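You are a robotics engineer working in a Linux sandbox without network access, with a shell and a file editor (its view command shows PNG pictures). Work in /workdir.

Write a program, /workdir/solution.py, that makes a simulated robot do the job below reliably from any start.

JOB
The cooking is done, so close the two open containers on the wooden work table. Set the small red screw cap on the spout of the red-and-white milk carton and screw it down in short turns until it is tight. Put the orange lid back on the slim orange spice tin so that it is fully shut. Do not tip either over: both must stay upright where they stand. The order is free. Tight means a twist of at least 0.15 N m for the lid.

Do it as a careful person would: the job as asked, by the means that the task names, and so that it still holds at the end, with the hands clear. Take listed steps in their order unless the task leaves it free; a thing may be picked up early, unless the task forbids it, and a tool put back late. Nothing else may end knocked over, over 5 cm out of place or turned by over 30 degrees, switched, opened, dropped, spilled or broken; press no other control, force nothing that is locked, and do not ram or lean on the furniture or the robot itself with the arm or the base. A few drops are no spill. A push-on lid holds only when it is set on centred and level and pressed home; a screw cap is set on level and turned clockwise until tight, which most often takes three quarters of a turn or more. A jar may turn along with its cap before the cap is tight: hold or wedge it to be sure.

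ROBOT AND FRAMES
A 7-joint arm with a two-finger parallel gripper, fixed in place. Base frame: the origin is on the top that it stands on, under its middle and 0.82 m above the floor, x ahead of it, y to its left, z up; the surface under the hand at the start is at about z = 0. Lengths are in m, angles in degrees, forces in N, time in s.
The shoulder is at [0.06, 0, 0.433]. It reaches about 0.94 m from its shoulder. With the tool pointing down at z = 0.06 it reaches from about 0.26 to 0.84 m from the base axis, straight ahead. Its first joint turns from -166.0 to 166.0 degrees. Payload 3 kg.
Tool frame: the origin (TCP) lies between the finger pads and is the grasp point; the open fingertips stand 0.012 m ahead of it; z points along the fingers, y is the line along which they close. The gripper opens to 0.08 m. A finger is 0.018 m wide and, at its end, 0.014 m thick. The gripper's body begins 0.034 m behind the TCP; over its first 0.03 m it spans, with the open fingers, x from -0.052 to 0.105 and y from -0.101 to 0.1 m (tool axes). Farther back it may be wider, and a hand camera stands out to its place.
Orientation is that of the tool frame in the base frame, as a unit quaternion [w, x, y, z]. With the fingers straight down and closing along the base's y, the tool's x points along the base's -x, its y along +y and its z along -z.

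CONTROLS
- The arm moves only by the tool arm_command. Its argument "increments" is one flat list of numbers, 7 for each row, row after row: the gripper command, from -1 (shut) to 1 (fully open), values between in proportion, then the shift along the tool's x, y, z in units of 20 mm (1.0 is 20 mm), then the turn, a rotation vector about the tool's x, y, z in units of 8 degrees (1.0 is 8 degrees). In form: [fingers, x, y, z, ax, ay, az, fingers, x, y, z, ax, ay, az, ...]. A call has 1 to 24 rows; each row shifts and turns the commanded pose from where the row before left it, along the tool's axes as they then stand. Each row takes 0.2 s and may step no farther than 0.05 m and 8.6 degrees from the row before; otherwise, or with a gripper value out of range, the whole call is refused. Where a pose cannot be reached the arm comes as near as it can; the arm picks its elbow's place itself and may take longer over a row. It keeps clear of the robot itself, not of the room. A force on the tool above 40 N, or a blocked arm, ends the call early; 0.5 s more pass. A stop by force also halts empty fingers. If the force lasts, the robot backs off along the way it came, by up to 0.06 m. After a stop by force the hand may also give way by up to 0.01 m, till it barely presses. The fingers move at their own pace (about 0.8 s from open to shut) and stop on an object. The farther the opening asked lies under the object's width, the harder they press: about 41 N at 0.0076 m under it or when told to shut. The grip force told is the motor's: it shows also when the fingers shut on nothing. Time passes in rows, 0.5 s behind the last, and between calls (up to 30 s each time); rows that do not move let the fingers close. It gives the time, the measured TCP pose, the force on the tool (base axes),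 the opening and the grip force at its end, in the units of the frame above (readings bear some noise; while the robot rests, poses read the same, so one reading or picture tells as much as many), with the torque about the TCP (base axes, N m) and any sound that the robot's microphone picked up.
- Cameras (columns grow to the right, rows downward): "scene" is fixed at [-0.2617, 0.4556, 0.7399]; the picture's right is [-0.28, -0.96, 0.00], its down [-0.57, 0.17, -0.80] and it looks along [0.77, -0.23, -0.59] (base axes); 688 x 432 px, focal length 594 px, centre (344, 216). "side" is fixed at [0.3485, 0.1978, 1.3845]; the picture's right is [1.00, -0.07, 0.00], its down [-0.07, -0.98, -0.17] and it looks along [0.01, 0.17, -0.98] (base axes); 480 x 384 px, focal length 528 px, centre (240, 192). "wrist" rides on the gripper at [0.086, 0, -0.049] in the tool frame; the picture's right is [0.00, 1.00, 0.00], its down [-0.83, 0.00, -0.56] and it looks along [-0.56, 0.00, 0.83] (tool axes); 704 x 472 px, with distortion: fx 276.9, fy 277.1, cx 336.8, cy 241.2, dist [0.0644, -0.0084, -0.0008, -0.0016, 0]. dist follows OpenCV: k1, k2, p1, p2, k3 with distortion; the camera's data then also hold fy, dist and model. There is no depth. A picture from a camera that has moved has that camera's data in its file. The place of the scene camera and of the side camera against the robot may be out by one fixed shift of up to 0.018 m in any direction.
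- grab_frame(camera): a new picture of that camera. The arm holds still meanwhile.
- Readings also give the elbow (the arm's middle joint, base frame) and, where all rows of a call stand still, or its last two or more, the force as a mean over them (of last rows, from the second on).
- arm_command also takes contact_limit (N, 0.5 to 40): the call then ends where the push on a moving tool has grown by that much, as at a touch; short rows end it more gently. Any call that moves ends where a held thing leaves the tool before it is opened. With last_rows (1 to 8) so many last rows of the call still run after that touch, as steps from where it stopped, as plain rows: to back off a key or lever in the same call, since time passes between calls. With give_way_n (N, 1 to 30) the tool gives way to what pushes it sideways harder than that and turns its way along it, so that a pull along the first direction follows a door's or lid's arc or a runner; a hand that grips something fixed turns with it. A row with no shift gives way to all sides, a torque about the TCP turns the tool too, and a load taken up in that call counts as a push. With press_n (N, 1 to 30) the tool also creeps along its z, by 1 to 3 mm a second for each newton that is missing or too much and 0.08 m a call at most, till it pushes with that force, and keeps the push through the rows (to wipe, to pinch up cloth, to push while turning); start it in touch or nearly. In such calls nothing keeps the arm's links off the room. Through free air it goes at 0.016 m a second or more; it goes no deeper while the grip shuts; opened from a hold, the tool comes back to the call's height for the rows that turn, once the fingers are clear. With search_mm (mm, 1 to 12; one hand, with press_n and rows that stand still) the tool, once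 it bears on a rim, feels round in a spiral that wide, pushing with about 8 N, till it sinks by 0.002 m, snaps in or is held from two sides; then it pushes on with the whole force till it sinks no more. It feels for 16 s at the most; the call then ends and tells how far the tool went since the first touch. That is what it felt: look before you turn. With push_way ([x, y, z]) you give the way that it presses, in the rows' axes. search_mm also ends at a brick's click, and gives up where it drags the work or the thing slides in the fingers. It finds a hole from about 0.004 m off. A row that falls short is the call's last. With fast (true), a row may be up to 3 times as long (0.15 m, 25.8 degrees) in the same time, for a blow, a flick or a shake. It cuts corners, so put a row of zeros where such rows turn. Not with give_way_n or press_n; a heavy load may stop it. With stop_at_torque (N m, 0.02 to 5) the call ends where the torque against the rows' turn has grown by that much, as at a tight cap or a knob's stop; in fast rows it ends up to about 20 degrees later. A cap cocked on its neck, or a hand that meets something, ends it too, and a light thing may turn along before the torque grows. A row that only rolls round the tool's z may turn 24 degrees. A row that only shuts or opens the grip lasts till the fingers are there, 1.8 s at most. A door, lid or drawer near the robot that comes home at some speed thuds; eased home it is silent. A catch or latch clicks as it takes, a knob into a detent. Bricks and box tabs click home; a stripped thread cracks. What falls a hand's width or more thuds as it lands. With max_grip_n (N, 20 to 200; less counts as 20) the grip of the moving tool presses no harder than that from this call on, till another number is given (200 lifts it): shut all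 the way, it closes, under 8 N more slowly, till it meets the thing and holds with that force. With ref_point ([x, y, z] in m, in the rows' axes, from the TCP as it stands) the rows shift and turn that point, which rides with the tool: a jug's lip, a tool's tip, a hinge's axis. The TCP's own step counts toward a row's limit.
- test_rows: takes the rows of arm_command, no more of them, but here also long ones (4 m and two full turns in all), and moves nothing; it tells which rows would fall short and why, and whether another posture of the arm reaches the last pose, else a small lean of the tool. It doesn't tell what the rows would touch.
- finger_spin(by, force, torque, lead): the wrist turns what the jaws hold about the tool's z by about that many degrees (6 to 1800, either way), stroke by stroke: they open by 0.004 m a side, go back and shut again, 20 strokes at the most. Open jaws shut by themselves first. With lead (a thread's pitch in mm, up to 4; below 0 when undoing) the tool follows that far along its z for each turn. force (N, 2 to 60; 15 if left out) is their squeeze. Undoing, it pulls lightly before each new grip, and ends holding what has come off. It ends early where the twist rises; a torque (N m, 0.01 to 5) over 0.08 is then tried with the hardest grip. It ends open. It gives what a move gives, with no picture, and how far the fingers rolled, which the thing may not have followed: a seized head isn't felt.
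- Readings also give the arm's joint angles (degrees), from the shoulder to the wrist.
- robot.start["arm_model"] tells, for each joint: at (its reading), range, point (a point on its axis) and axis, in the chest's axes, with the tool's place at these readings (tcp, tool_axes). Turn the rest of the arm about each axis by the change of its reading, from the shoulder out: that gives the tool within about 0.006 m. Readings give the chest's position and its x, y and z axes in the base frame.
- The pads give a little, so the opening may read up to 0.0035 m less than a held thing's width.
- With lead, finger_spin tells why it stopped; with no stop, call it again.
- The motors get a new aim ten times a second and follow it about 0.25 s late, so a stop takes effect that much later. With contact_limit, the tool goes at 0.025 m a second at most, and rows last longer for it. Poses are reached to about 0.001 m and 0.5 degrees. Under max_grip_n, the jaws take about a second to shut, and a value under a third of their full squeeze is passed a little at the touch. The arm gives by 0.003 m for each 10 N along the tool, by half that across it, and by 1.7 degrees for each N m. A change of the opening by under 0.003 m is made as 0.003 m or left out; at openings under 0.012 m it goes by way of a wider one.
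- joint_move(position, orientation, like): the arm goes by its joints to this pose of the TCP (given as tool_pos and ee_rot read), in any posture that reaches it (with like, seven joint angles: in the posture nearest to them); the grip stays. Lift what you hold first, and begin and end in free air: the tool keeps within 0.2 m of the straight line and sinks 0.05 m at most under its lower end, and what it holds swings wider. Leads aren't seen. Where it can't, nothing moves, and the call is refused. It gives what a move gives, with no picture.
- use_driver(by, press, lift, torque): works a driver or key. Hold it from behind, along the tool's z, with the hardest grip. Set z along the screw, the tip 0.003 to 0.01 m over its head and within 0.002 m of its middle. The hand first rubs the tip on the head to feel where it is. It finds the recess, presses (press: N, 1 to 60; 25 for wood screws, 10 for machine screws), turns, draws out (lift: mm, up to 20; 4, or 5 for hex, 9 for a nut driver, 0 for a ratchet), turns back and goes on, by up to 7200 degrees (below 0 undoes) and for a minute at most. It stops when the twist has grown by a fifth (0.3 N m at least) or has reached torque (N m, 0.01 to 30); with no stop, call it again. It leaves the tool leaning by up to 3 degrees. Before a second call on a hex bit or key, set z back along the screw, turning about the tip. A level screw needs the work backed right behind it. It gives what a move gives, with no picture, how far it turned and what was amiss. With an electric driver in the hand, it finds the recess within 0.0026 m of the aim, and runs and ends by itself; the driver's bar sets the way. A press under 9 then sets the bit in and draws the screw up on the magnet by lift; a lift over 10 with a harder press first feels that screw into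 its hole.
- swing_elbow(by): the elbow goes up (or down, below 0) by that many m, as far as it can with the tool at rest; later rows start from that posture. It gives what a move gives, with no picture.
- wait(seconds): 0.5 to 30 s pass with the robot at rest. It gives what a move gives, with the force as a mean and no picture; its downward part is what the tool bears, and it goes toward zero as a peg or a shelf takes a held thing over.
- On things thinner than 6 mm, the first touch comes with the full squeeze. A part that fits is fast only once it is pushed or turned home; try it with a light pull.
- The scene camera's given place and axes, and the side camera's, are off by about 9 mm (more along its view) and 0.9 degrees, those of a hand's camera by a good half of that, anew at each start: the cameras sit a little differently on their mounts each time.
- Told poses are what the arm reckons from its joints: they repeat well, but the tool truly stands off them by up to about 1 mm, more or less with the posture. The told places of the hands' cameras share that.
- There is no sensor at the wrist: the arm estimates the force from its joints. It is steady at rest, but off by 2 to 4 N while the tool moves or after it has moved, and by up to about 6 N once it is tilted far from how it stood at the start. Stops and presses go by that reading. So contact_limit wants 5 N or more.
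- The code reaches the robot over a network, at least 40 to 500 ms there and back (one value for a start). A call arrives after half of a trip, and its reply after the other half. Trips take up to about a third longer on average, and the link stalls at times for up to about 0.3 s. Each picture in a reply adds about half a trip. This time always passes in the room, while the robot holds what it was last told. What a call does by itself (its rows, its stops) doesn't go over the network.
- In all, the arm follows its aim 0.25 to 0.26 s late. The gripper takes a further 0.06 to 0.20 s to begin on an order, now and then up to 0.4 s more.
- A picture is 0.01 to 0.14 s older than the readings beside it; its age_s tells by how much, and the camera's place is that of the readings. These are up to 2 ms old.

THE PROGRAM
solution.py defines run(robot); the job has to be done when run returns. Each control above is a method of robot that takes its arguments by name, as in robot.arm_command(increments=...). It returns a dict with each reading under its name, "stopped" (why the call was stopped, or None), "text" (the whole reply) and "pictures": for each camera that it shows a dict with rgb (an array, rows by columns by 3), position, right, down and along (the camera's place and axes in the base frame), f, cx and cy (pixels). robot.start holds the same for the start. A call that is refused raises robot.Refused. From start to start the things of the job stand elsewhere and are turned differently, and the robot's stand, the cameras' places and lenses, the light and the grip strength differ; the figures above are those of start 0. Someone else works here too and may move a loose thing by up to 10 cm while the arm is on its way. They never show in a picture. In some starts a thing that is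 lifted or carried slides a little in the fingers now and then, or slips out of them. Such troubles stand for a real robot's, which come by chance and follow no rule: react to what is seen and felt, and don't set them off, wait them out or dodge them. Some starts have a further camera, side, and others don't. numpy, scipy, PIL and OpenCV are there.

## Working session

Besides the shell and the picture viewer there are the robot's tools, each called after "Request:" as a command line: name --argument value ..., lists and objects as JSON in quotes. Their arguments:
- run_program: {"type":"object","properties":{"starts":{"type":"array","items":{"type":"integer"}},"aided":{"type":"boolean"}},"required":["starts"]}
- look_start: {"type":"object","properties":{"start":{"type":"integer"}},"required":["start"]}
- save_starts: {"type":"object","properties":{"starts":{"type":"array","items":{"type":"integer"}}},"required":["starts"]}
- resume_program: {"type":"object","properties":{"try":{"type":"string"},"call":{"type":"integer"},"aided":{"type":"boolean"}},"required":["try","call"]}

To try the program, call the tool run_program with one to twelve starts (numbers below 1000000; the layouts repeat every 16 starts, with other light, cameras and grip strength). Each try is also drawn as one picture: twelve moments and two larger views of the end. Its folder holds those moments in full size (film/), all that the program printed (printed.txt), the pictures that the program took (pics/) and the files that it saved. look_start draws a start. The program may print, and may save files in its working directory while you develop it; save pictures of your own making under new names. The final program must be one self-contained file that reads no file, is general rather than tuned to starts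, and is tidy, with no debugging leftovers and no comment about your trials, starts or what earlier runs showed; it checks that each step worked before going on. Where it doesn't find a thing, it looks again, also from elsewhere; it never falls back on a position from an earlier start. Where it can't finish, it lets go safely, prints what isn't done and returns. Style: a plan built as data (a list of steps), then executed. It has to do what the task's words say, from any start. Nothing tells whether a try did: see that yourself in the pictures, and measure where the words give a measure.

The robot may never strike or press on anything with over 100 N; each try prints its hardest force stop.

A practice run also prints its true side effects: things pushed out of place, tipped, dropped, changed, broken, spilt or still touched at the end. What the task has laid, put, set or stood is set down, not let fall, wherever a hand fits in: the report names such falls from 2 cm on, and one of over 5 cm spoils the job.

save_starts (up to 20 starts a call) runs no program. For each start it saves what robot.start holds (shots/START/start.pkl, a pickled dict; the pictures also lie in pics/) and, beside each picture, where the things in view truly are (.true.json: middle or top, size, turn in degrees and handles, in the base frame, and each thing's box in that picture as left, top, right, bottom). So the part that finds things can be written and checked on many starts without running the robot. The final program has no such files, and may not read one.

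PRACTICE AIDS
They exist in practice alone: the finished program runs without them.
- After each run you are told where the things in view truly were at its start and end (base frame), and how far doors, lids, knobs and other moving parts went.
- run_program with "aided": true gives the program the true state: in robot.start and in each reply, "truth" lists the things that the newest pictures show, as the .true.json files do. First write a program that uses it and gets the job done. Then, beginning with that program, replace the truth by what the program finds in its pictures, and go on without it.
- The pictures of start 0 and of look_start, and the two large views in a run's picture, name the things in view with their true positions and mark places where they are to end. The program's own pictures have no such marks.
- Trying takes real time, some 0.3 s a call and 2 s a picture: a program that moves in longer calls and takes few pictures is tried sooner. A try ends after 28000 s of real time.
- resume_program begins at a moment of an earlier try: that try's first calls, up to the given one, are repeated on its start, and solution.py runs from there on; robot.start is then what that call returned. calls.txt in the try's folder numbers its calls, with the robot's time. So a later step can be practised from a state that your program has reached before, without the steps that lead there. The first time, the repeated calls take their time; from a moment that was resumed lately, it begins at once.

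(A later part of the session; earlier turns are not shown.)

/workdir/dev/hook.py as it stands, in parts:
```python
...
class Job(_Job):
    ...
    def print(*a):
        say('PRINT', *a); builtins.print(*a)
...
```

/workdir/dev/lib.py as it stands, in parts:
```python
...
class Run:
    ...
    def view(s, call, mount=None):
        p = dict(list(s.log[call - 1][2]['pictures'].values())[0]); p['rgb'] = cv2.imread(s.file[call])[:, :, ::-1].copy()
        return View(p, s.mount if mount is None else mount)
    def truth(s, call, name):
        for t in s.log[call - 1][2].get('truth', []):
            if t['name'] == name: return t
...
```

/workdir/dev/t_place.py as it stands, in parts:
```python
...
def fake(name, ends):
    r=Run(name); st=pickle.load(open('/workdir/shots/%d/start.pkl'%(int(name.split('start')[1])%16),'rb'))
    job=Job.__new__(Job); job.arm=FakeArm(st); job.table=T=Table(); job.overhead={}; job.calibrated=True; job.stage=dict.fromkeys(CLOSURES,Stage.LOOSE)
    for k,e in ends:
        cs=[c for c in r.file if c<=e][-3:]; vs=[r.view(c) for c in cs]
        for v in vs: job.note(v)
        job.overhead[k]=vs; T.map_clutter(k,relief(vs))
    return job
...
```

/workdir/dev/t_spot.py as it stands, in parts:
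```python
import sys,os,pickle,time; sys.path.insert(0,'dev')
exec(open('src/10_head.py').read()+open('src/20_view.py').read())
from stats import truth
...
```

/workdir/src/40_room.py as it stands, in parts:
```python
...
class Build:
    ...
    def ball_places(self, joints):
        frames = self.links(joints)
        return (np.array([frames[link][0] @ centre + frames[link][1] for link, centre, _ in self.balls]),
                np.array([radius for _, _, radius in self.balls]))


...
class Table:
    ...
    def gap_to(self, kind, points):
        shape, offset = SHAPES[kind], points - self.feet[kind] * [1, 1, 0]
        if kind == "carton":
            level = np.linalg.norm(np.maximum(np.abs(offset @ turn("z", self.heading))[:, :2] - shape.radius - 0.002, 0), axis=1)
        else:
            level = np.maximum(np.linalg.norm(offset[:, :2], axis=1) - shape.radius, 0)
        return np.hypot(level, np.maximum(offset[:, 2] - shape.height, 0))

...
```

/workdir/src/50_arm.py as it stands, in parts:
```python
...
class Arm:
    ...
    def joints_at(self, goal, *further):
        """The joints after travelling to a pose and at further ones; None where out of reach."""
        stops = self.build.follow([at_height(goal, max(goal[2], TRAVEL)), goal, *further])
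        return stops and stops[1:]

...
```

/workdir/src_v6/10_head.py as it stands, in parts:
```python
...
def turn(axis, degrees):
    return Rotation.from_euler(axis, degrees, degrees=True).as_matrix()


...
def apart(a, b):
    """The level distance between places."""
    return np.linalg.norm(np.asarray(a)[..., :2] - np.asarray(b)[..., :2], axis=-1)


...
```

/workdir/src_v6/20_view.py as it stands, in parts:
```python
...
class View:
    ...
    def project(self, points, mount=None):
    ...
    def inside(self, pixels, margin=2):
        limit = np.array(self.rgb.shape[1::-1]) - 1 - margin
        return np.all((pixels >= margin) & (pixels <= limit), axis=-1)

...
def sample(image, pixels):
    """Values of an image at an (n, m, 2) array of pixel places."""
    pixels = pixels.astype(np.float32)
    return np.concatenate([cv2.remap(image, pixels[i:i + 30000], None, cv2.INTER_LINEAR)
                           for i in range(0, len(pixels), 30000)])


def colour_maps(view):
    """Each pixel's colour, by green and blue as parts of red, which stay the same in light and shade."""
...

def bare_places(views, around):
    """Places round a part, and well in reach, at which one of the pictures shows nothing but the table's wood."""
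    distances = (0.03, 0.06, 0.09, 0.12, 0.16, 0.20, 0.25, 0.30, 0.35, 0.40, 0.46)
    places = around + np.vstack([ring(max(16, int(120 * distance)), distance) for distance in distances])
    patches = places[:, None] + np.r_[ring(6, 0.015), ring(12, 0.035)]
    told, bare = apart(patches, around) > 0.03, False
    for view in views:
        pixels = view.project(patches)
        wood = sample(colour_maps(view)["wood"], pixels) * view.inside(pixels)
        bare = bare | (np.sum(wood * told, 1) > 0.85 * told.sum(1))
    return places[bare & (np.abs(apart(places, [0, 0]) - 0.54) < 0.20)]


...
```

```bash
cd /workdir && grep -n -B16 -A10 "forearm" runs/033_start40/dbg.txt | cut -c1-260 | head -50; grep -h "FORCED DROP" runs/033*/dbg.txt | cut -c1-150
```

```text
27-[27]    hollowness [np.float32(-0.02), np.float32(-0.08), np.float32(-0.1)]
28-[27] STEP bring the cap into the open 25.6
29-[27]    lean 0.0 0.0 room 0.02 yaw 85
30-[27]    lean 8.0 0.0 room 0.0162 yaw -30
31-[27]    lean -8.0 0.0 room 0.02 yaw 145
32-[27] STEP pick up the cap 25.6
33-[27]    lean 8.0 0.0 room 0.0162 yaw -30
34-[27]    lean -8.0 0.0 room 0.02 yaw 145
35-[27]   grasp [-0.0008  0.      0.0147 -8.    ] 144.68406136121436
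36-[29]    recognise carton 0.4 [0.2135 0.2977 0.    ] 0.66 err [ 2.5 -1.3]
37-[29]    recognise tin 0.46 [0.2126 0.2676 0.    ] 0.23 err [-322.4 -276.4]
38-[29]    recognise cap 0.61 [0.3748 0.2606 0.    ] 0.76 err [-0.2 -1.4]
39-[29]    recognise lid 0.92 [ 0.4524  0.4787 -0.    ] 0.89 err [-0.6 -2.3]
40-[31]    close cap [0.3749 0.2608 0.    ] 0.65 err [-0.1 -1.2] tool [  0.3741   0.2618   0.1349 144.7295  -7.7676]
41-[33]    close cap [0.3743 0.2607 0.    ] 0.64 err [-0.7 -1.3] tool [  0.3745   0.2615   0.075  144.7327  -7.7824]
42-[35]    close cap [0.3745 0.2608 0.    ] 0.93 err [-0.5 -1.2] tool [  0.3733   0.2611   0.0369 144.7207  -7.774 ]
43:[36]    stopped: stopped in row 6: the arm was blocked (forearm on something outside); the commanded pose is now the measured one [0.3755, 0.2618, 0.0197] [  0.3734   0.2615   0.0146 144.6841  -8.    ] [0.3, 1.2, -0.9]
44:[37] PRINT Could not pick up the cap: the arm did not get there: stopped in row 6: the arm was blocked (forearm on something outside); the commanded pose is now the measured one
45-[39] STEP see that the cap lies right side up 45.1
46-[45]    (weak carton 0.26 err [6.2 3.3] )
47-[45]    recognise tin 1.0 [0.5341 0.5403 0.    ] 0.76 err [-0.9 -3.7]
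48-[45]    recognise lid 0.93 [ 0.4527  0.4779 -0.    ] 0.9 err [-0.3 -3.1]
49-[45]    recognise carton 0.53 [0.214  0.2972 0.    ] 0.78 err [ 3.  -1.8]
50-[45]    recognise tin 1.0 [0.5334 0.5403 0.    ] 0.87 err [-1.6 -3.7]
51-[45]    recognise cap 0.81 [ 0.3756  0.2598 -0.    ] 0.82 err [ 0.6 -2.2]
52-[45]    recognise lid 0.91 [ 0.4525  0.4779 -0.    ] 0.87 err [-0.5 -3.1]
53-[45]    hollowness [np.float32(-0.03), np.float32(-0.07), np.float32(-0.11)]
54-[45] STEP bring the cap into the open 48.4
[63]    FORCED DROP cap at [ 0.333   0.2023  0.2515 61.2907 -0.0445]
[65]    FORCED DROP result part [0.334, 0.205, 0.2] tilt 21 cont [0.334, 0.202] yaw 4.0 tilt 0 rel 119.0
[236]    FORCED DROP lid at [ 0.6141  0.5144  0.135  69.9823 -0.0158]
[238]    FORCED DROP result part [0.611, 0.512, 0.108] tilt 18 cont [0.615, 0.515] yaw -111.0 tilt 0 rel -110.0
[66]    FORCED DROP cap at [ 0.314   0.3701  0.2421 79.7622  2.4769]
[68]    FORCED DROP result part [0.321, 0.376, 0.199] tilt 38 cont [0.314, 0.373] yaw -85.0 tilt 0 rel -28.0
[223]    FORCED DROP lid at [ 0.4568  0.4316  0.1286 58.3831  8.181 ]
[225]    FORCED DROP result part [0.457, 0.432, 0.104] tilt 0 cont [0.458, 0.432] yaw 161.0 tilt 0 rel 171.0
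[71]    FORCED DROP cap at [ 0.2304  0.289   0.2258 80.9829 -7.4709]
[73]    FORCED DROP result part [0.15, 0.425, -0.163] tilt 96 cont [0.229, 0.286] yaw 59.0 tilt 0 rel 4.0
[260]    FORCED DROP lid at [ 0.5343  0.5461  0.1433 75.6323 -0.0131]
[262]    FORCED DROP result part [0.535, 0.548, 0.104] tilt 0 cont [0.535, 0.547] yaw -53.0 tilt 0 rel -173.0
[48]    FORCED DROP cap at [ 0.5796  0.3838  0.2169 63.5848  9.7142]
[50]    FORCED DROP result part [0.554, 0.331, 0.006] tilt 180 cont [0.583, 0.389] yaw 117.0 tilt 0 rel 71.0
[131]    FORCED DROP lid at [ 0.497   0.3478  0.1434 25.0341 -0.1212]
[133]    FORCED DROP result part [0.496, 0.346, 0.104] tilt 0 cont [0.498, 0.348] yaw -32.0 tilt 0 rel 96.0
[46]    FORCED DROP cap at [ 0.3839  0.4773  0.234  81.125   4.9777]
[48]    FORCED DROP result part [0.388, 0.406, 0.006] tilt 180 cont [0.385, 0.484] yaw -102.0 tilt 0 rel -11.0
[428]    FORCED DROP lid at [  0.4679   0.4245   0.1382 117.5706  25.0488]
[430]    FORCED DROP result part [0.467, 0.427, 0.104] tilt 0 cont [0.467, 0.427] yaw 126.0 tilt 0 rel -67.0
[62]    FORCED DROP cap at [ 0.3712  0.4128  0.2508 78.0964 -0.18  ]
[64]    FORCED DROP result part [0.326, 0.349, 0.006] tilt 180 cont [0.372, 0.416] yaw 138.0 tilt 0 rel 84.0
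[267]    FORCED DROP lid at [ 0.5029  0.65    0.1435 82.2858  0.0601]
[269]    FORCED DROP result part [0.503, 0.649, 0.104] tilt 0 cont [0.504, 0.651] yaw -53.0 tilt 0 rel 61.0
[66]    FORCED DROP cap at [ 0.2119  0.2957  0.2291 84.2377 -0.5484]
[68]    FORCED DROP result part [0.282, 0.246, 0.006] tilt 0 cont [0.211, 0.299] yaw -161.0 tilt 0 rel -39.0
[315]    FORCED DROP lid at [ 0.5348  0.5435  0.135  75.4123  0.1234]
[317]    FORCED DROP result part [0.535, 0.544, 0.104] tilt 0 cont [0.535, 0.544] yaw 160.0 tilt 0 rel -44.0
[67]    FORCED DROP cap at [ 0.2133  0.3021  0.226  83.9212 -7.4056]
[69]    FORCED DROP result part [0.288, 0.337, 0.006] tilt 180 cont [0.211, 0.299] yaw -161.0 tilt 0 rel 141.0
[366]    FORCED DROP lid at [ 0.5345  0.5428  0.1348 75.3839 -0.0101]
[368]    FORCED DROP result part [0.535, 0.544, 0.104] tilt 0 cont [0.535, 0.544] yaw 160.0 tilt 0 rel -40.0
```

```bash
cd /workdir && for s in 10 13; do grep -A16 "FORCED DROP cap" runs/033_start$s/dbg.txt | cut -c1-200; echo; done; grep -A40 "FORCED DROP lid" runs/033_start10/dbg.txt | cut -c1-200
```

```text
[63]    FORCED DROP cap at [ 0.333   0.2023  0.2515 61.2907 -0.0445]
[65]    FORCED DROP result part [0.334, 0.205, 0.2] tilt 21 cont [0.334, 0.202] yaw 4.0 tilt 0 rel 119.0
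[65] PRINT Could not set the cap on the spout: the arm did not get there: the held thing left the tool
[69]       flange [ 0.333   0.2016 -0.    ] 0.67 err [-1.  -0.4]
[69]       underside 0.2009 0.6 0.96 part [0.334, 0.205, 0.2] tilt 21 cont [0.334, 0.202] yaw 4.0 tilt 0 rel 119.0
[71]       flange [ 0.3328  0.2013 -0.    ] 0.64 err [-1.2 -0.7]
[71]       underside 0.2012 0.57 1.0 part [0.334, 0.205, 0.2] tilt 21 cont [0.334, 0.202] yaw 4.0 tilt 0 rel 119.0
[73]       flange [0.3331 0.2017 0.    ] 0.67 err [-0.9 -0.3]
[73]       underside 0.2018 0.58 1.0 part [0.334, 0.205, 0.2] tilt 21 cont [0.334, 0.202] yaw 4.0 tilt 0 rel 119.0
[74] STEP see that the cap lies right side up 101.8
[74]   look for cap from [  0.333    0.2023   0.42    31.2777 -10.    ]
[75]    posture from [ 30.5 -30.5   5.3 148.5   3.4  71.9   2.4] to [ 36.1 -30.3   0.  148.5   0.9  71.8   4.5] [  0.333    0.2023   0.42    31.2777 -10.    ] 103.3
[77]    posture now [34.8, -30.2, 1.3, 148.3, 1.5, 72.1, 4.0] [  0.3329   0.2027   0.4202  31.2664 -10.3315] 104.3 None
[78]    (weak carton 0.18 err [-9. -7.] )
[78]    recognise tin 1.0 [0.6127 0.5103 0.    ] 0.58 err [-2.3 -4.7]
[78]    recognise lid 0.96 [ 0.4863  0.5143 -0.    ] 0.99 err [-1.7 -1.7]
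[78]   look for cap from [  0.3887   0.2816   0.42    35.9242 -10.    ]

[66]    FORCED DROP cap at [ 0.314   0.3701  0.2421 79.7622  2.4769]
[68]    FORCED DROP result part [0.321, 0.376, 0.199] tilt 38 cont [0.314, 0.373] yaw -85.0 tilt 0 rel -28.0
[68] PRINT Could not set the cap on the spout: the arm did not get there: the held thing left the tool
[72]       flange [ 0.3136  0.3735 -0.    ] 0.68 err [-0.4  0.5]
[72]       underside 0.1987 0.0 0.69 part [0.321, 0.376, 0.199] tilt 38 cont [0.314, 0.373] yaw -85.0 tilt 0 rel -28.0
[74]       flange [ 0.3138  0.3737 -0.    ] 0.67 err [-0.2  0.7]
[74]       underside 0.1919 0.33 0.53 part [0.321, 0.376, 0.199] tilt 38 cont [0.314, 0.373] yaw -85.0 tilt 0 rel -28.0
[75] STEP screw the cap tight 94.9
[76]    regrip 0.0 100.0 124.97501063373946 0.02
[80]       flange [ 0.3139  0.3739 -0.    ] 0.5 err [-0.1  0.9]
[80]       underside 0.198 0.0 0.7 part [0.321, 0.376, 0.199] tilt 38 cont [0.314, 0.373] yaw -85.0 tilt 0 rel -28.0
[82]       flange [0.3137 0.3738 0.    ] 0.51 err [-0.3  0.8]
[82]       underside 0.1974 0.0 0.77 part [0.321, 0.376, 0.199] tilt 38 cont [0.314, 0.373] yaw -85.0 tilt 0 rel -28.0
[84]       flange [0.3137 0.3737 0.    ] 0.52 err [-0.3  0.7]
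[84]       underside 0.1976 0.0 0.79 part [0.321, 0.376, 0.199] tilt 38 cont [0.314, 0.373] yaw -85.0 tilt 0 rel -28.0
[85] PRINT Could not screw the cap tight: the cap does not sit on the carton
[87] STEP see that the cap lies right side up 106.1

[236]    FORCED DROP lid at [ 0.6141  0.5144  0.135  69.9823 -0.0158]
[238]    FORCED DROP result part [0.611, 0.512, 0.108] tilt 18 cont [0.615, 0.515] yaw -111.0 tilt 0 rel -110.0
[238] PRINT Could not set the lid on the tin: the arm did not get there: the held thing left the tool
[242]       underside 0.0948 0.32 0.88 part [0.611, 0.512, 0.108] tilt 18 cont [0.615, 0.515] yaw -111.0 tilt 0 rel -110.0
[243] STEP press the lid home 282.2
[243]    regrip 0.0 0.0 69.94564246826997 0.02
[247]       underside 0.0945 0.33 0.88 part [0.611, 0.512, 0.108] tilt 18 cont [0.615, 0.515] yaw -111.0 tilt 0 rel -110.0
[252]    grip 0.0483 22.8
[269]     press [ 0.6145  0.5155  0.1054 70.0252  0.2445] 14.83 part [0.613, 0.513, 0.105] tilt 9 cont [0.616, 0.514] yaw -112.0 tilt 0 rel -104.0
[293]     press [ 0.6154  0.5168  0.1053 69.9884  0.2853] 17.44 part [0.614, 0.514, 0.105] tilt 9 cont [0.616, 0.514] yaw -114.0 tilt 0 rel -102.0
[327]     press [ 0.6136  0.5137  0.1055 70.019   0.3283] 17.05 part [0.612, 0.511, 0.105] tilt 9 cont [0.616, 0.512] yaw -117.0 tilt 1 rel -99.0
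[351]     press [ 0.6129  0.5157  0.1048 69.9886  0.2848] 17.93 part [0.612, 0.513, 0.105] tilt 9 cont [0.615, 0.512] yaw -120.0 tilt 1 rel -96.0
[381]     press [ 0.6161  0.5148  0.1058 69.9987  0.3388] 17.73 part [0.615, 0.512, 0.105] tilt 9 cont [0.615, 0.512] yaw -120.0 tilt 1 rel -96.0
[394] PRINT Could not press the lid home: the lid does not snap on
[396]    TRUE SLIDE cinnamon tin lid [ 2.9  0.2  0.8 74.1  9.  -0.1] -> [ 2.9 -0.4  4.5 75.1  1.  -0.2] z 0.265
[398]    TRUE SLIDE cinnamon tin lid [ 3.  -0.3  3.7 74.9  1.  -0.1] -> [ 3.1 -0.5  6.8 74.8  0.  -0.1] z 0.021
[402] STEP see that the lid lies right side up 420.2
[408]    recognise tin 1.0 [0.6146 0.5097 0.    ] 0.94 err [-1.4 -1.3]
[408]    recognise lid 0.91 [0.4846 0.5133 0.    ] 0.73 err [-1.4 -0.7]
[408]    hollowness [np.float32(-0.07), np.float32(-0.1), np.float32(-0.09)]
[408] STEP bring the lid into the open 424.1
[408]    lean 0.0 0.0 room 0.02 yaw 70
[408]    lean 14.0 0.0 room 0.0018 yaw 224
[408]    lean 14.0 0.012 room 0.0024 yaw 217
[408]    lean 14.0 -0.012 room 0.0029 yaw 222
[408]    lean -14.0 0.0 room 0.0015 yaw 47
[408]    lean -14.0 0.012 room 0.0024 yaw 39
[408]    lean -14.0 -0.012 room 0.0023 yaw 39
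[408]    lean 20.0 0.0 room 0.0147 yaw 202
[408]    lean -20.0 0.0 room 0.0186 yaw 14
[408]    lean 14.0 0.0 room 0.0018 yaw 224
[408]    lean 14.0 0.012 room 0.0024 yaw 217
[408]    lean 14.0 -0.012 room 0.0029 yaw 222
[408]    lean -14.0 0.0 room 0.0015 yaw 47
[408]    lean -14.0 0.012 room 0.0024 yaw 39
[408]    lean -14.0 -0.012 room 0.0023 yaw 39
[408]    lean 20.0 0.0 room 0.0147 yaw 202
[408]    lean -20.0 0.0 room 0.0186 yaw 14
[408]   move to (array([0.4846, 0.3933, 0.    ]), np.float64(-25.931208833835342), np.False_)
[408]   grasp [ -0.0024   0.       0.016  -20.    ] 14.152817460700255
[410]    recognise tin 0.97 [0.6141 0.5095 0.    ] 0.89 err [-1.9 -1.5]
```

```bash
cd /workdir && cat > dev/t_40.py <<'E'
import sys; sys.path.insert(0,'/workdir/dev')
from t_place import *
job=fake('033_start40',(('carton',21),('cap',27))); T=job.table; r=Run('033_start40'); B=job.arm.build
for c in (28,30,32,34,36):
    rep=r.log[c-1][2]; print(c,r.log[c-1][0],rep['joint angles'],rep['tool_pos'],rep['elbow'])
print(r.log[35][2]['text'])
j=np.array(r.log[35][2]['joint angles']); P,R=B.ball_places(j)
print(np.c_[P,R,T.gap_to('carton',P)-R,T.columns.query(P)[0]-R])
print(job.arm.joints_at(np.array([0.3734,0.2615,0.0146,144.68,-8])))
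print(B.range)
for c in (35,37,39): print(r.truth(c,'milk carton'))
E
python dev/t_40.py; sed -n 54,62p runs/033_start40/dbg.txt | cut -c1-200; ls runs/033_start40/film
```

```text
28 arm_command [52.6, -7.2, -12.2, 155.0, -17.7, 31.1, -89.4] [0.3745, 0.2618, 0.2694] [0.0992, 0.022, 0.757]
30 arm_command [54.6, 18.9, -15.0, 152.7, -20.9, 7.5, -83.7] [0.3738, 0.2619, 0.1349] [0.1799, 0.1322, 0.706]
32 arm_command [55.0, 31.5, -15.2, 148.5, -21.4, -0.9, -81.3] [0.3746, 0.2615, 0.0749] [0.2108, 0.179, 0.6608]
34 arm_command [55.5, 39.4, -15.2, 145.2, -21.1, -5.4, -80.0] [0.3733, 0.2613, 0.0369] [0.2259, 0.2041, 0.627]
36 arm_command [55.5, 42.9, -15.1, 143.2, -20.8, -7.3, -79.5] [0.3755, 0.2618, 0.0197] [0.233, 0.2131, 0.6099]
t: 41.4
tool_pos: [0.3755, 0.2618, 0.0197]
ee_rot: [0.018, 0.951, -0.302, 0.066]
wrist_force: [0.3, 1.2, -0.9]
torque: [-0.14, 0.03, 0.01]
gripper_width: 0.045
gripper_force: 0.1
joint angles: [55.5, 42.9, -15.1, 143.2, -20.8, -7.3, -79.5]
elbow: [0.233, 0.2131, 0.6099]
joints allow a turn about the tool's z of: [280.0, -180.0]
the forearm leant on something, up to 23 N
chest position: [0.0, -0.0001, 0.4331]
chest axes: [[1.0, 0.0, 0.0001], [0.0, 1.0, 0.0001], [-0.0001, -0.0001, 1.0]]
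stops so far: 1
stopped in row 6: the arm was blocked (forearm on something outside); the commanded pose is now the measured one
[[ 0.3153  0.1971  0.2267  0.056   0.0444  0.1539]
 [ 0.2793  0.2137  0.2213  0.056   0.0125  0.1228]
 [ 0.2433  0.2303  0.2159  0.054  -0.0125  0.0977]
 [ 0.2352  0.2437  0.274   0.045   0.0342  0.1529]
 [ 0.2451  0.2488  0.3349  0.045   0.0934  0.2124]
 [ 0.2685  0.2476  0.3977  0.055   0.1468  0.2686]
 [ 0.3009  0.2423  0.4619  0.065   0.2043  0.3294]
 [ 0.3478  0.2799  0.2646  0.052   0.0599  0.1957]
 [ 0.3524  0.2769  0.225   0.052   0.0461  0.1589]
 [ 0.357   0.274   0.1854  0.052   0.0469  0.1235]
 [ 0.3339  0.237   0.2258  0.056   0.033   0.1537]]
[array([ 54.8259,  44.2098, -17.7265, 140.3884, -41.9254,  -6.6697, -60.7728])]
[[-162.  162.]
 [ -97.   97.]
 [-162.  162.]
 [   8.  172.]
 [-162.  162.]
 [ -31.  177.]
 [-207.  117.]]
{'name': 'milk carton', 'centre': [0.211, 0.299, 0.099], 'size': [0.069, 0.069, 0.198], 'yaw': -161.0, 'tilt': 0, 'foot_top_z': [0.0, 0.198]}
{'name': 'milk carton', 'centre': [0.211, 0.299, 0.099], 'size': [0.069, 0.069, 0.198], 'yaw': -161.0, 'tilt': 0, 'foot_top_z': [0.0, 0.198]}
{'name': 'milk carton', 'centre': [0.211, 0.299, 0.099], 'size': [0.069, 0.069, 0.198], 'yaw': -161.0, 'tilt': 0, 'foot_top_z': [0.0, 0.198]}
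[45] STEP bring the cap into the open 48.4
[45]    lean 0.0 0.0 room 0.02 yaw 84
[45]    lean 8.0 0.0 room 0.0142 yaw -30
[45]    lean -8.0 0.0 room 0.02 yaw 145
[45] STEP pick up the cap 48.4
[45]    lean 8.0 0.0 room 0.0142 yaw -30
[45]    lean -8.0 0.0 room 0.02 yaw 145
[45]   grasp [-0.0008  0.      0.0147 -8.    ] 144.67616124980208
[47]    (weak carton 0.4 err [-1.3 -1.6] )
00_0s.png
01_17s.png
02_39s.png
03_64s.png
04_81s.png
05_128s.png
06_163s.png
07_192s.png
08_227s.png
09_267s.png
10_313s.png
11_364s.png
```

```bash
cd /workdir && sed -n '/FORCED DROP cap/,/nowhere/p' runs/033_start28/dbg.txt | grep -v "recognise\|weak\|posture" | cut -c1-220 | head -60; echo; sed -n '/FORCED DROP cap/,/no room/p' runs/033_start19/dbg.txt | grep -v "recognise\|weak\|posture" | cut -c1-200 | head -30
```

```text
[62]    FORCED DROP cap at [ 0.3712  0.4128  0.2508 78.0964 -0.18  ]
[64]    FORCED DROP result part [0.326, 0.349, 0.006] tilt 180 cont [0.372, 0.416] yaw 138.0 tilt 0 rel 84.0
[64] PRINT Could not set the cap on the spout: the arm did not get there: the held thing left the tool
[68]       flange [ 0.3716  0.4163 -0.    ] 0.62 err [-0.4  0.3]
[68]       underside 0.1984 0.0 0.53 part [0.326, 0.349, 0.006] tilt 180 cont [0.372, 0.416] yaw 138.0 tilt 0 rel 84.0
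[70]       flange [0.3715 0.4163 0.    ] 0.67 err [-0.5  0.3]
[70]       underside 0.1921 0.45 0.0 part [0.326, 0.349, 0.006] tilt 180 cont [0.372, 0.416] yaw 138.0 tilt 0 rel 84.0
[72]       flange [0.3715 0.4162 0.    ] 0.68 err [-0.5  0.2]
[72]       underside 0.1927 0.4 0.0 part [0.326, 0.349, 0.006] tilt 180 cont [0.372, 0.416] yaw 138.0 tilt 0 rel 84.0
[73] STEP see that the cap lies right side up 104.8
[73]   look for cap from [  0.321    0.3569   0.42    48.0363 -10.    ]
[81]    hollowness [np.float32(0.39), np.float32(0.44), np.float32(0.38)]
[81]    turning room 0.0 77.08513161955345
[81]    lean 8.0 0.023 room 0.0026 yaw 35
[81]    lean 8.0 -0.023 room 0.0057 yaw 75
[81]    lean 14.0 0.0 room 0.0057 yaw 52
[81]    lean 14.0 0.023 room 0.0083 yaw 37
[81]    lean 14.0 -0.023 room 0.0041 yaw 70
[81]    lean 20.0 -0.023 room 0.0002 yaw 62
[81]    lean 25.0 0.0 room 0.0005 yaw 55
[81]    lean 25.0 0.023 room 0.0007 yaw 62
[81]    lean 27.0 0.0 room 0.0003 yaw 70
[81]    lean 27.0 0.023 room 0.0004 yaw 70
[81]    lean 27.0 -0.023 room 0.0003 yaw 80
[81]    lean 30.0 0.0 room 0.0006 yaw 62
[81]    lean 30.0 0.023 room 0.0003 yaw 62
[81]   move to (array([-0.0759,  0.5754,  0.    ]), np.float64(127.51654585333259), np.False_)
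[81]   grasp [ 0.0014  0.0226  0.0154 14.    ] 37.08513161955343
[85]    close cap [0.3257 0.3503 0.    ] 0.67 err [-0.3  1.3] tool [ 0.3366  0.3299  0.1349 37.1263 13.6818]
[87]    close cap [0.3264 0.3498 0.    ] 0.78 err [0.4 0.8] tool [ 0.3372  0.331   0.0752 37.1071 13.6496]
[89]    close cap [ 0.3266  0.3502 -0.    ] 0.84 err [0.6 1.2] tool [ 0.3372  0.3307  0.0375 37.1326 13.6798]
[91]    close cap [ 0.3269  0.3496 -0.    ] 0.43 err [0.9 0.6] tool [ 0.3393  0.3305  0.0152 37.1085 13.6772]
[92]    grip 0.0264 20.3
[93]    hold [ 1.8564  0.     15.243  13.6772] true mid [ 2.7 -0.3  8.8] tilt 180 [75.4, 52.6, -29.1, 139.4, -40.5, -27.7, 61.4]
[101]    HEARD thud
[108]   look for cap from [ -0.0628   0.4759   0.42    97.5165 -10.    ]
[110]   look for cap from [  0.321    0.3569   0.42    48.0363 -10.    ]
[114]   look for cap from [  0.3826   0.2898   0.42    37.1424 -10.    ]
[116]   look for cap from [  0.     0.4    0.42  90.   -10.  ]
[120]   look for cap from [  0.     0.4    0.42  90.   -10.  ]
[122]   look for cap from [  0.1202   0.3815   0.42    72.5165 -10.    ]
[126]   look for cap from [  0.2702   0.295    0.42    47.5165 -10.    ]
[130] PRINT Could not see that the cap lies right side up: the cap is nowhere to be seen

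[48]    FORCED DROP cap at [ 0.5796  0.3838  0.2169 63.5848  9.7142]
[50]    FORCED DROP result part [0.554, 0.331, 0.006] tilt 180 cont [0.583, 0.389] yaw 117.0 tilt 0 rel 71.0
[50] PRINT Could not set the cap on the spout: the arm did not get there: the held thing left the tool
[54]       flange [ 0.5824  0.3888 -0.    ] 0.63 err [-0.6 -0.2]
[54]       underside 0.198 0.0 0.42 part [0.554, 0.331, 0.006] tilt 180 cont [0.583, 0.389] yaw 117.0 tilt 0 rel 71.0
[56]       flange [ 0.5822  0.3889 -0.    ] 0.73 err [-0.8 -0.1]
[56]       underside 0.1912 0.49 0.0 part [0.554, 0.331, 0.006] tilt 180 cont [0.583, 0.389] yaw 117.0 tilt 0 rel 71.0
[58]       flange [0.5825 0.3889 0.    ] 0.73 err [-0.5 -0.1]
[58]       underside 0.1918 0.37 0.0 part [0.554, 0.331, 0.006] tilt 180 cont [0.583, 0.389] yaw 117.0 tilt 0 rel 71.0
[59] STEP see that the cap lies right side up 88.6
[59]   look for cap from [  0.4002   0.265    0.42    33.5163 -10.    ]
[67]    hollowness [np.float32(0.32), np.float32(0.35), np.float32(0.28)]
[67]    turning room 0.0 60.7413885644593
[67]   move to None
[67] PRINT Could not see that the cap lies right side up: there is no room to turn the cap over
```

View /workdir/runs/033_start28/film.png

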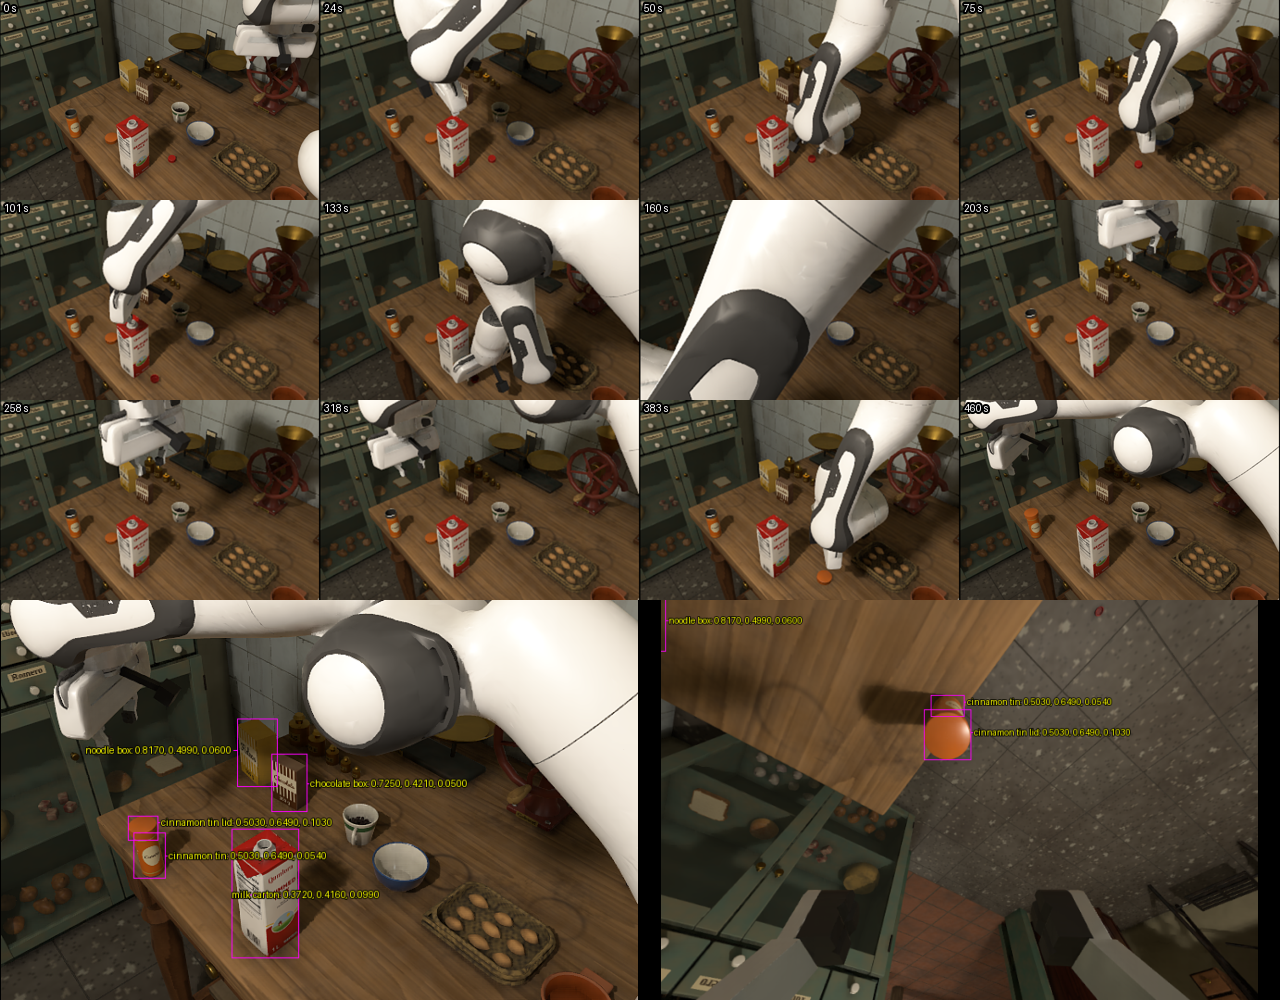

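```bash
cd /workdir && cat > dev/t_bare.py <<'E'
import sys; sys.path.insert(0,'/workdir/dev')
from t_place import *
ims=[]
for name,ends in (('033_start28',(('carton',21),('cap',81))),('029_start32',(('carton',20),('cap',97))),('030_start63',(('carton',21),('cap',27)))):
    job=fake(name,ends); f=job.table.feet['cap']
    for vs in job.overhead.values():
        v=vs[0]; im=v.rgb[:,:,::-1].copy()
        for p in v.project(bare_places([v],f)).astype(int): cv2.circle(im,tuple(map(int,p)),2,(0,255,0),-1)
        ims.append(cv2.resize(im,None,fx=0.85,fy=0.85))
cv2.imwrite('/workdir/v/a.png',np.vstack([np.hstack(ims[i:i+2]) for i in (0,2,4)]))
E
python dev/t_bare.py
```

```text
(no output)
```

View /workdir/v/a.png

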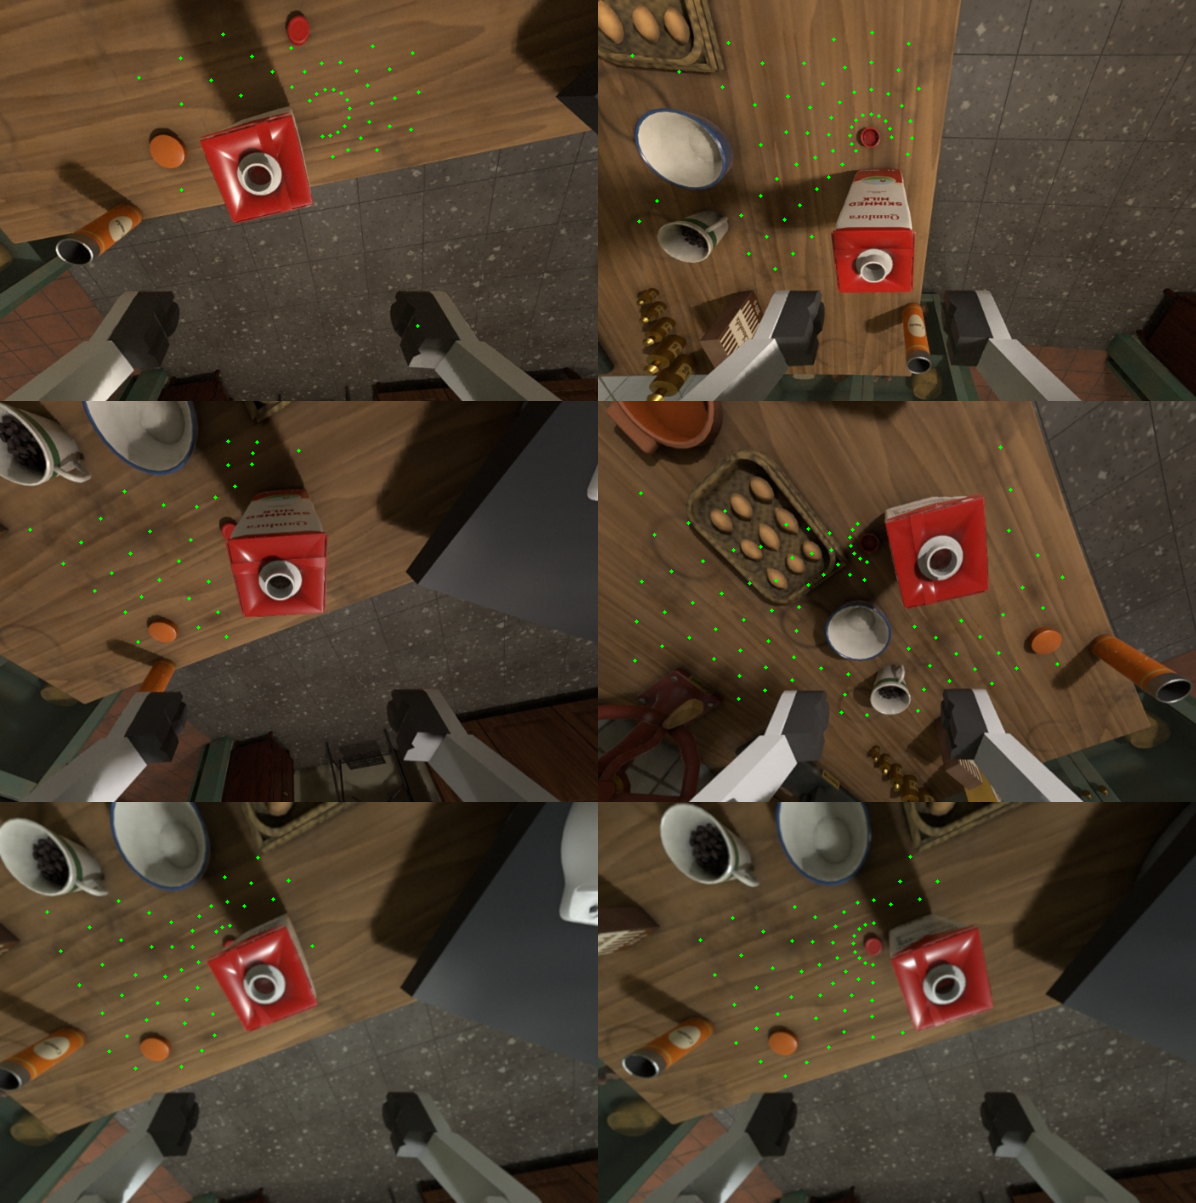

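```bash
cd /workdir && python - <<'E'
def sub(path, old, new):
    s=open(path).read(); assert s.count(old)==1,(path,old,s.count(old)); open(path,'w').write(s.replace(old,new))
sub('src/20_view.py','''def bare_places(views, around):''','''def table_top(view):
    """The largest stretch of wood in a picture of the hand's camera, leaving out the rows that show the fingers."""
    wood = (colour_maps(view)["wood"] > 0.5).astype(np.uint8)
    wood[int(0.7 * len(wood)):] = 0
    _, labels, stats, _ = cv2.connectedComponentsWithStats(cv2.morphologyEx(wood, cv2.MORPH_OPEN, np.ones((5, 5))))
    areas = np.r_[0, stats[1:, cv2.CC_STAT_AREA]]
    return ((labels == areas.argmax()) * wood).astype(np.float32)


def bare_places(views, around):''')
sub('src/20_view.py','''sample(colour_maps(view)["wood"], pixels) * view.inside(pixels)''','''sample(table_top(view), pixels) * view.inside(pixels)''')
E
cat > dev/t_bare2.py <<'E'
import sys,re; sys.path.insert(0,'/workdir/dev')
from lib import *
allp=[]
for d in sorted(glob.glob('/workdir/runs/025*')+glob.glob('/workdir/runs/029*')+glob.glob('/workdir/runs/03[03]*')):
    try: r=Run(d)
    except Exception as e: continue
    txt=open(d+'/dbg.txt').read(); first={}
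    for n,k,rep in r.log:
        for t in rep.get('truth',[]) or []: first.setdefault(t['name'],np.array(t.get('centre',[0,0,0])))
    cap,lid=first['lid'],first['cinnamon tin lid']; a=np.degrees(np.arctan2(*(lid-cap)[1::-1]))-70.4
    F=turn('z',45+a); n=0; worst=[]
    for e in re.findall(r'\[(\d+)\] STEP (?:see that|bring the)',txt):
        c=[c for c in r.file if c<=int(e)][-3]; v=r.view(c)
        p=(bare_places([v],cap*[1,1,0])-cap)@F; allp.append(p); n+=len(p)
        if len(p): worst.append(p[:,:2].max(0))
    print(d[-11:],round(apart(cap,lid),3),round(a),n,np.max(worst,0).round(2))
E
python dev/t_bare2.py
```

```text
Traceback (most recent call last):
  File "/workdir/dev/t_bare2.py", line 16, in <module>
    print(d[-11:],round(apart(cap,lid),3),round(a),n,np.max(worst,0).round(2))
                                                     ~~~~~~^^^^^^^^^
ValueError: zero-size array to reduction operation maximum which has no identity
```

```bash
cd /workdir && sed -i 's/np.max(worst,0).round(2))/np.max(worst,0).round(2) if worst else None, end=" | ")/' dev/t_bare2.py && python dev/t_bare2.py | sed 's/_start/:/g' | fold -w 200
```

```text
025:16 0.232 0 0 None | 025:18 0.232 0 0 None | 025:20 0.232 0 0 None | 025:21 0.232 0 0 None | 025:22 0.233 -45 0 None | 025:23 0.232 0 0 None | 025:24 0.232 0 0 None | 025:25 0.232 0 0 None | 025:26
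 0.232 0 0 None | 025:29 0.232 0 0 None | 025:30 0.232 0 0 None | 025:31 0.232 0 0 None | 029:32 0.232 0 433 [0.27 0.17] | 029:33 0.232 0 235 [0.27 0.17] | 029:34 0.232 0 301 [0.27 0.17] | 029:35 0.23
2 0 382 [0.34 0.17] | 029:36 0.232 0 451 [0.34 0.17] | 029:37 0.232 0 442 [0.27 0.17] | 029:38 0.233 -45 258 [0.33 0.16] | 029:39 0.232 0 374 [0.2  0.17] | 029:41 0.232 0 258 [0.34 0.17] | 029:43 0.23
2 0 202 [0.22 0.17] | 029:46 0.232 0 316 [0.27 0.17] | 029:47 0.232 0 279 [0.27 0.17] | 030:48 0.232 0 190 [0.27 0.17] | 030:49 0.232 0 294 [0.27 0.17] | 030:51 0.232 0 227 [0.34 0.16] | 030:54 0.233 
-45 222 [0.33 0.16] | 030:55 0.232 0 206 [0.2  0.17] | 030:56 0.232 0 196 [0.27 0.17] | 030:57 0.232 0 150 [0.34 0.17] | 030:58 0.232 0 140 [0.2  0.17] | 030:59 0.232 0 557 [0.2  0.17] | 030:61 0.232 
0 152 [0.2  0.17] | 030:62 0.232 0 154 [0.27 0.17] | 030:63 0.232 0 364 [0.27 0.16] | 033:10 0.232 0 507 [0.22 0.17] | 033:13 0.232 0 545 [0.2  0.17] | 033:17 0.232 0 738 [0.27 0.17] | 033:19 0.232 0 
328 [0.34 0.17] | 033:27 0.232 0 226 [0.2  0.16] | 033:28 0.232 0 561 [0.2  0.17] | 033:40 0.232 0 426 [0.27 0.17] | /033:8 0.232 0 307 [0.27 0.16] | 
```

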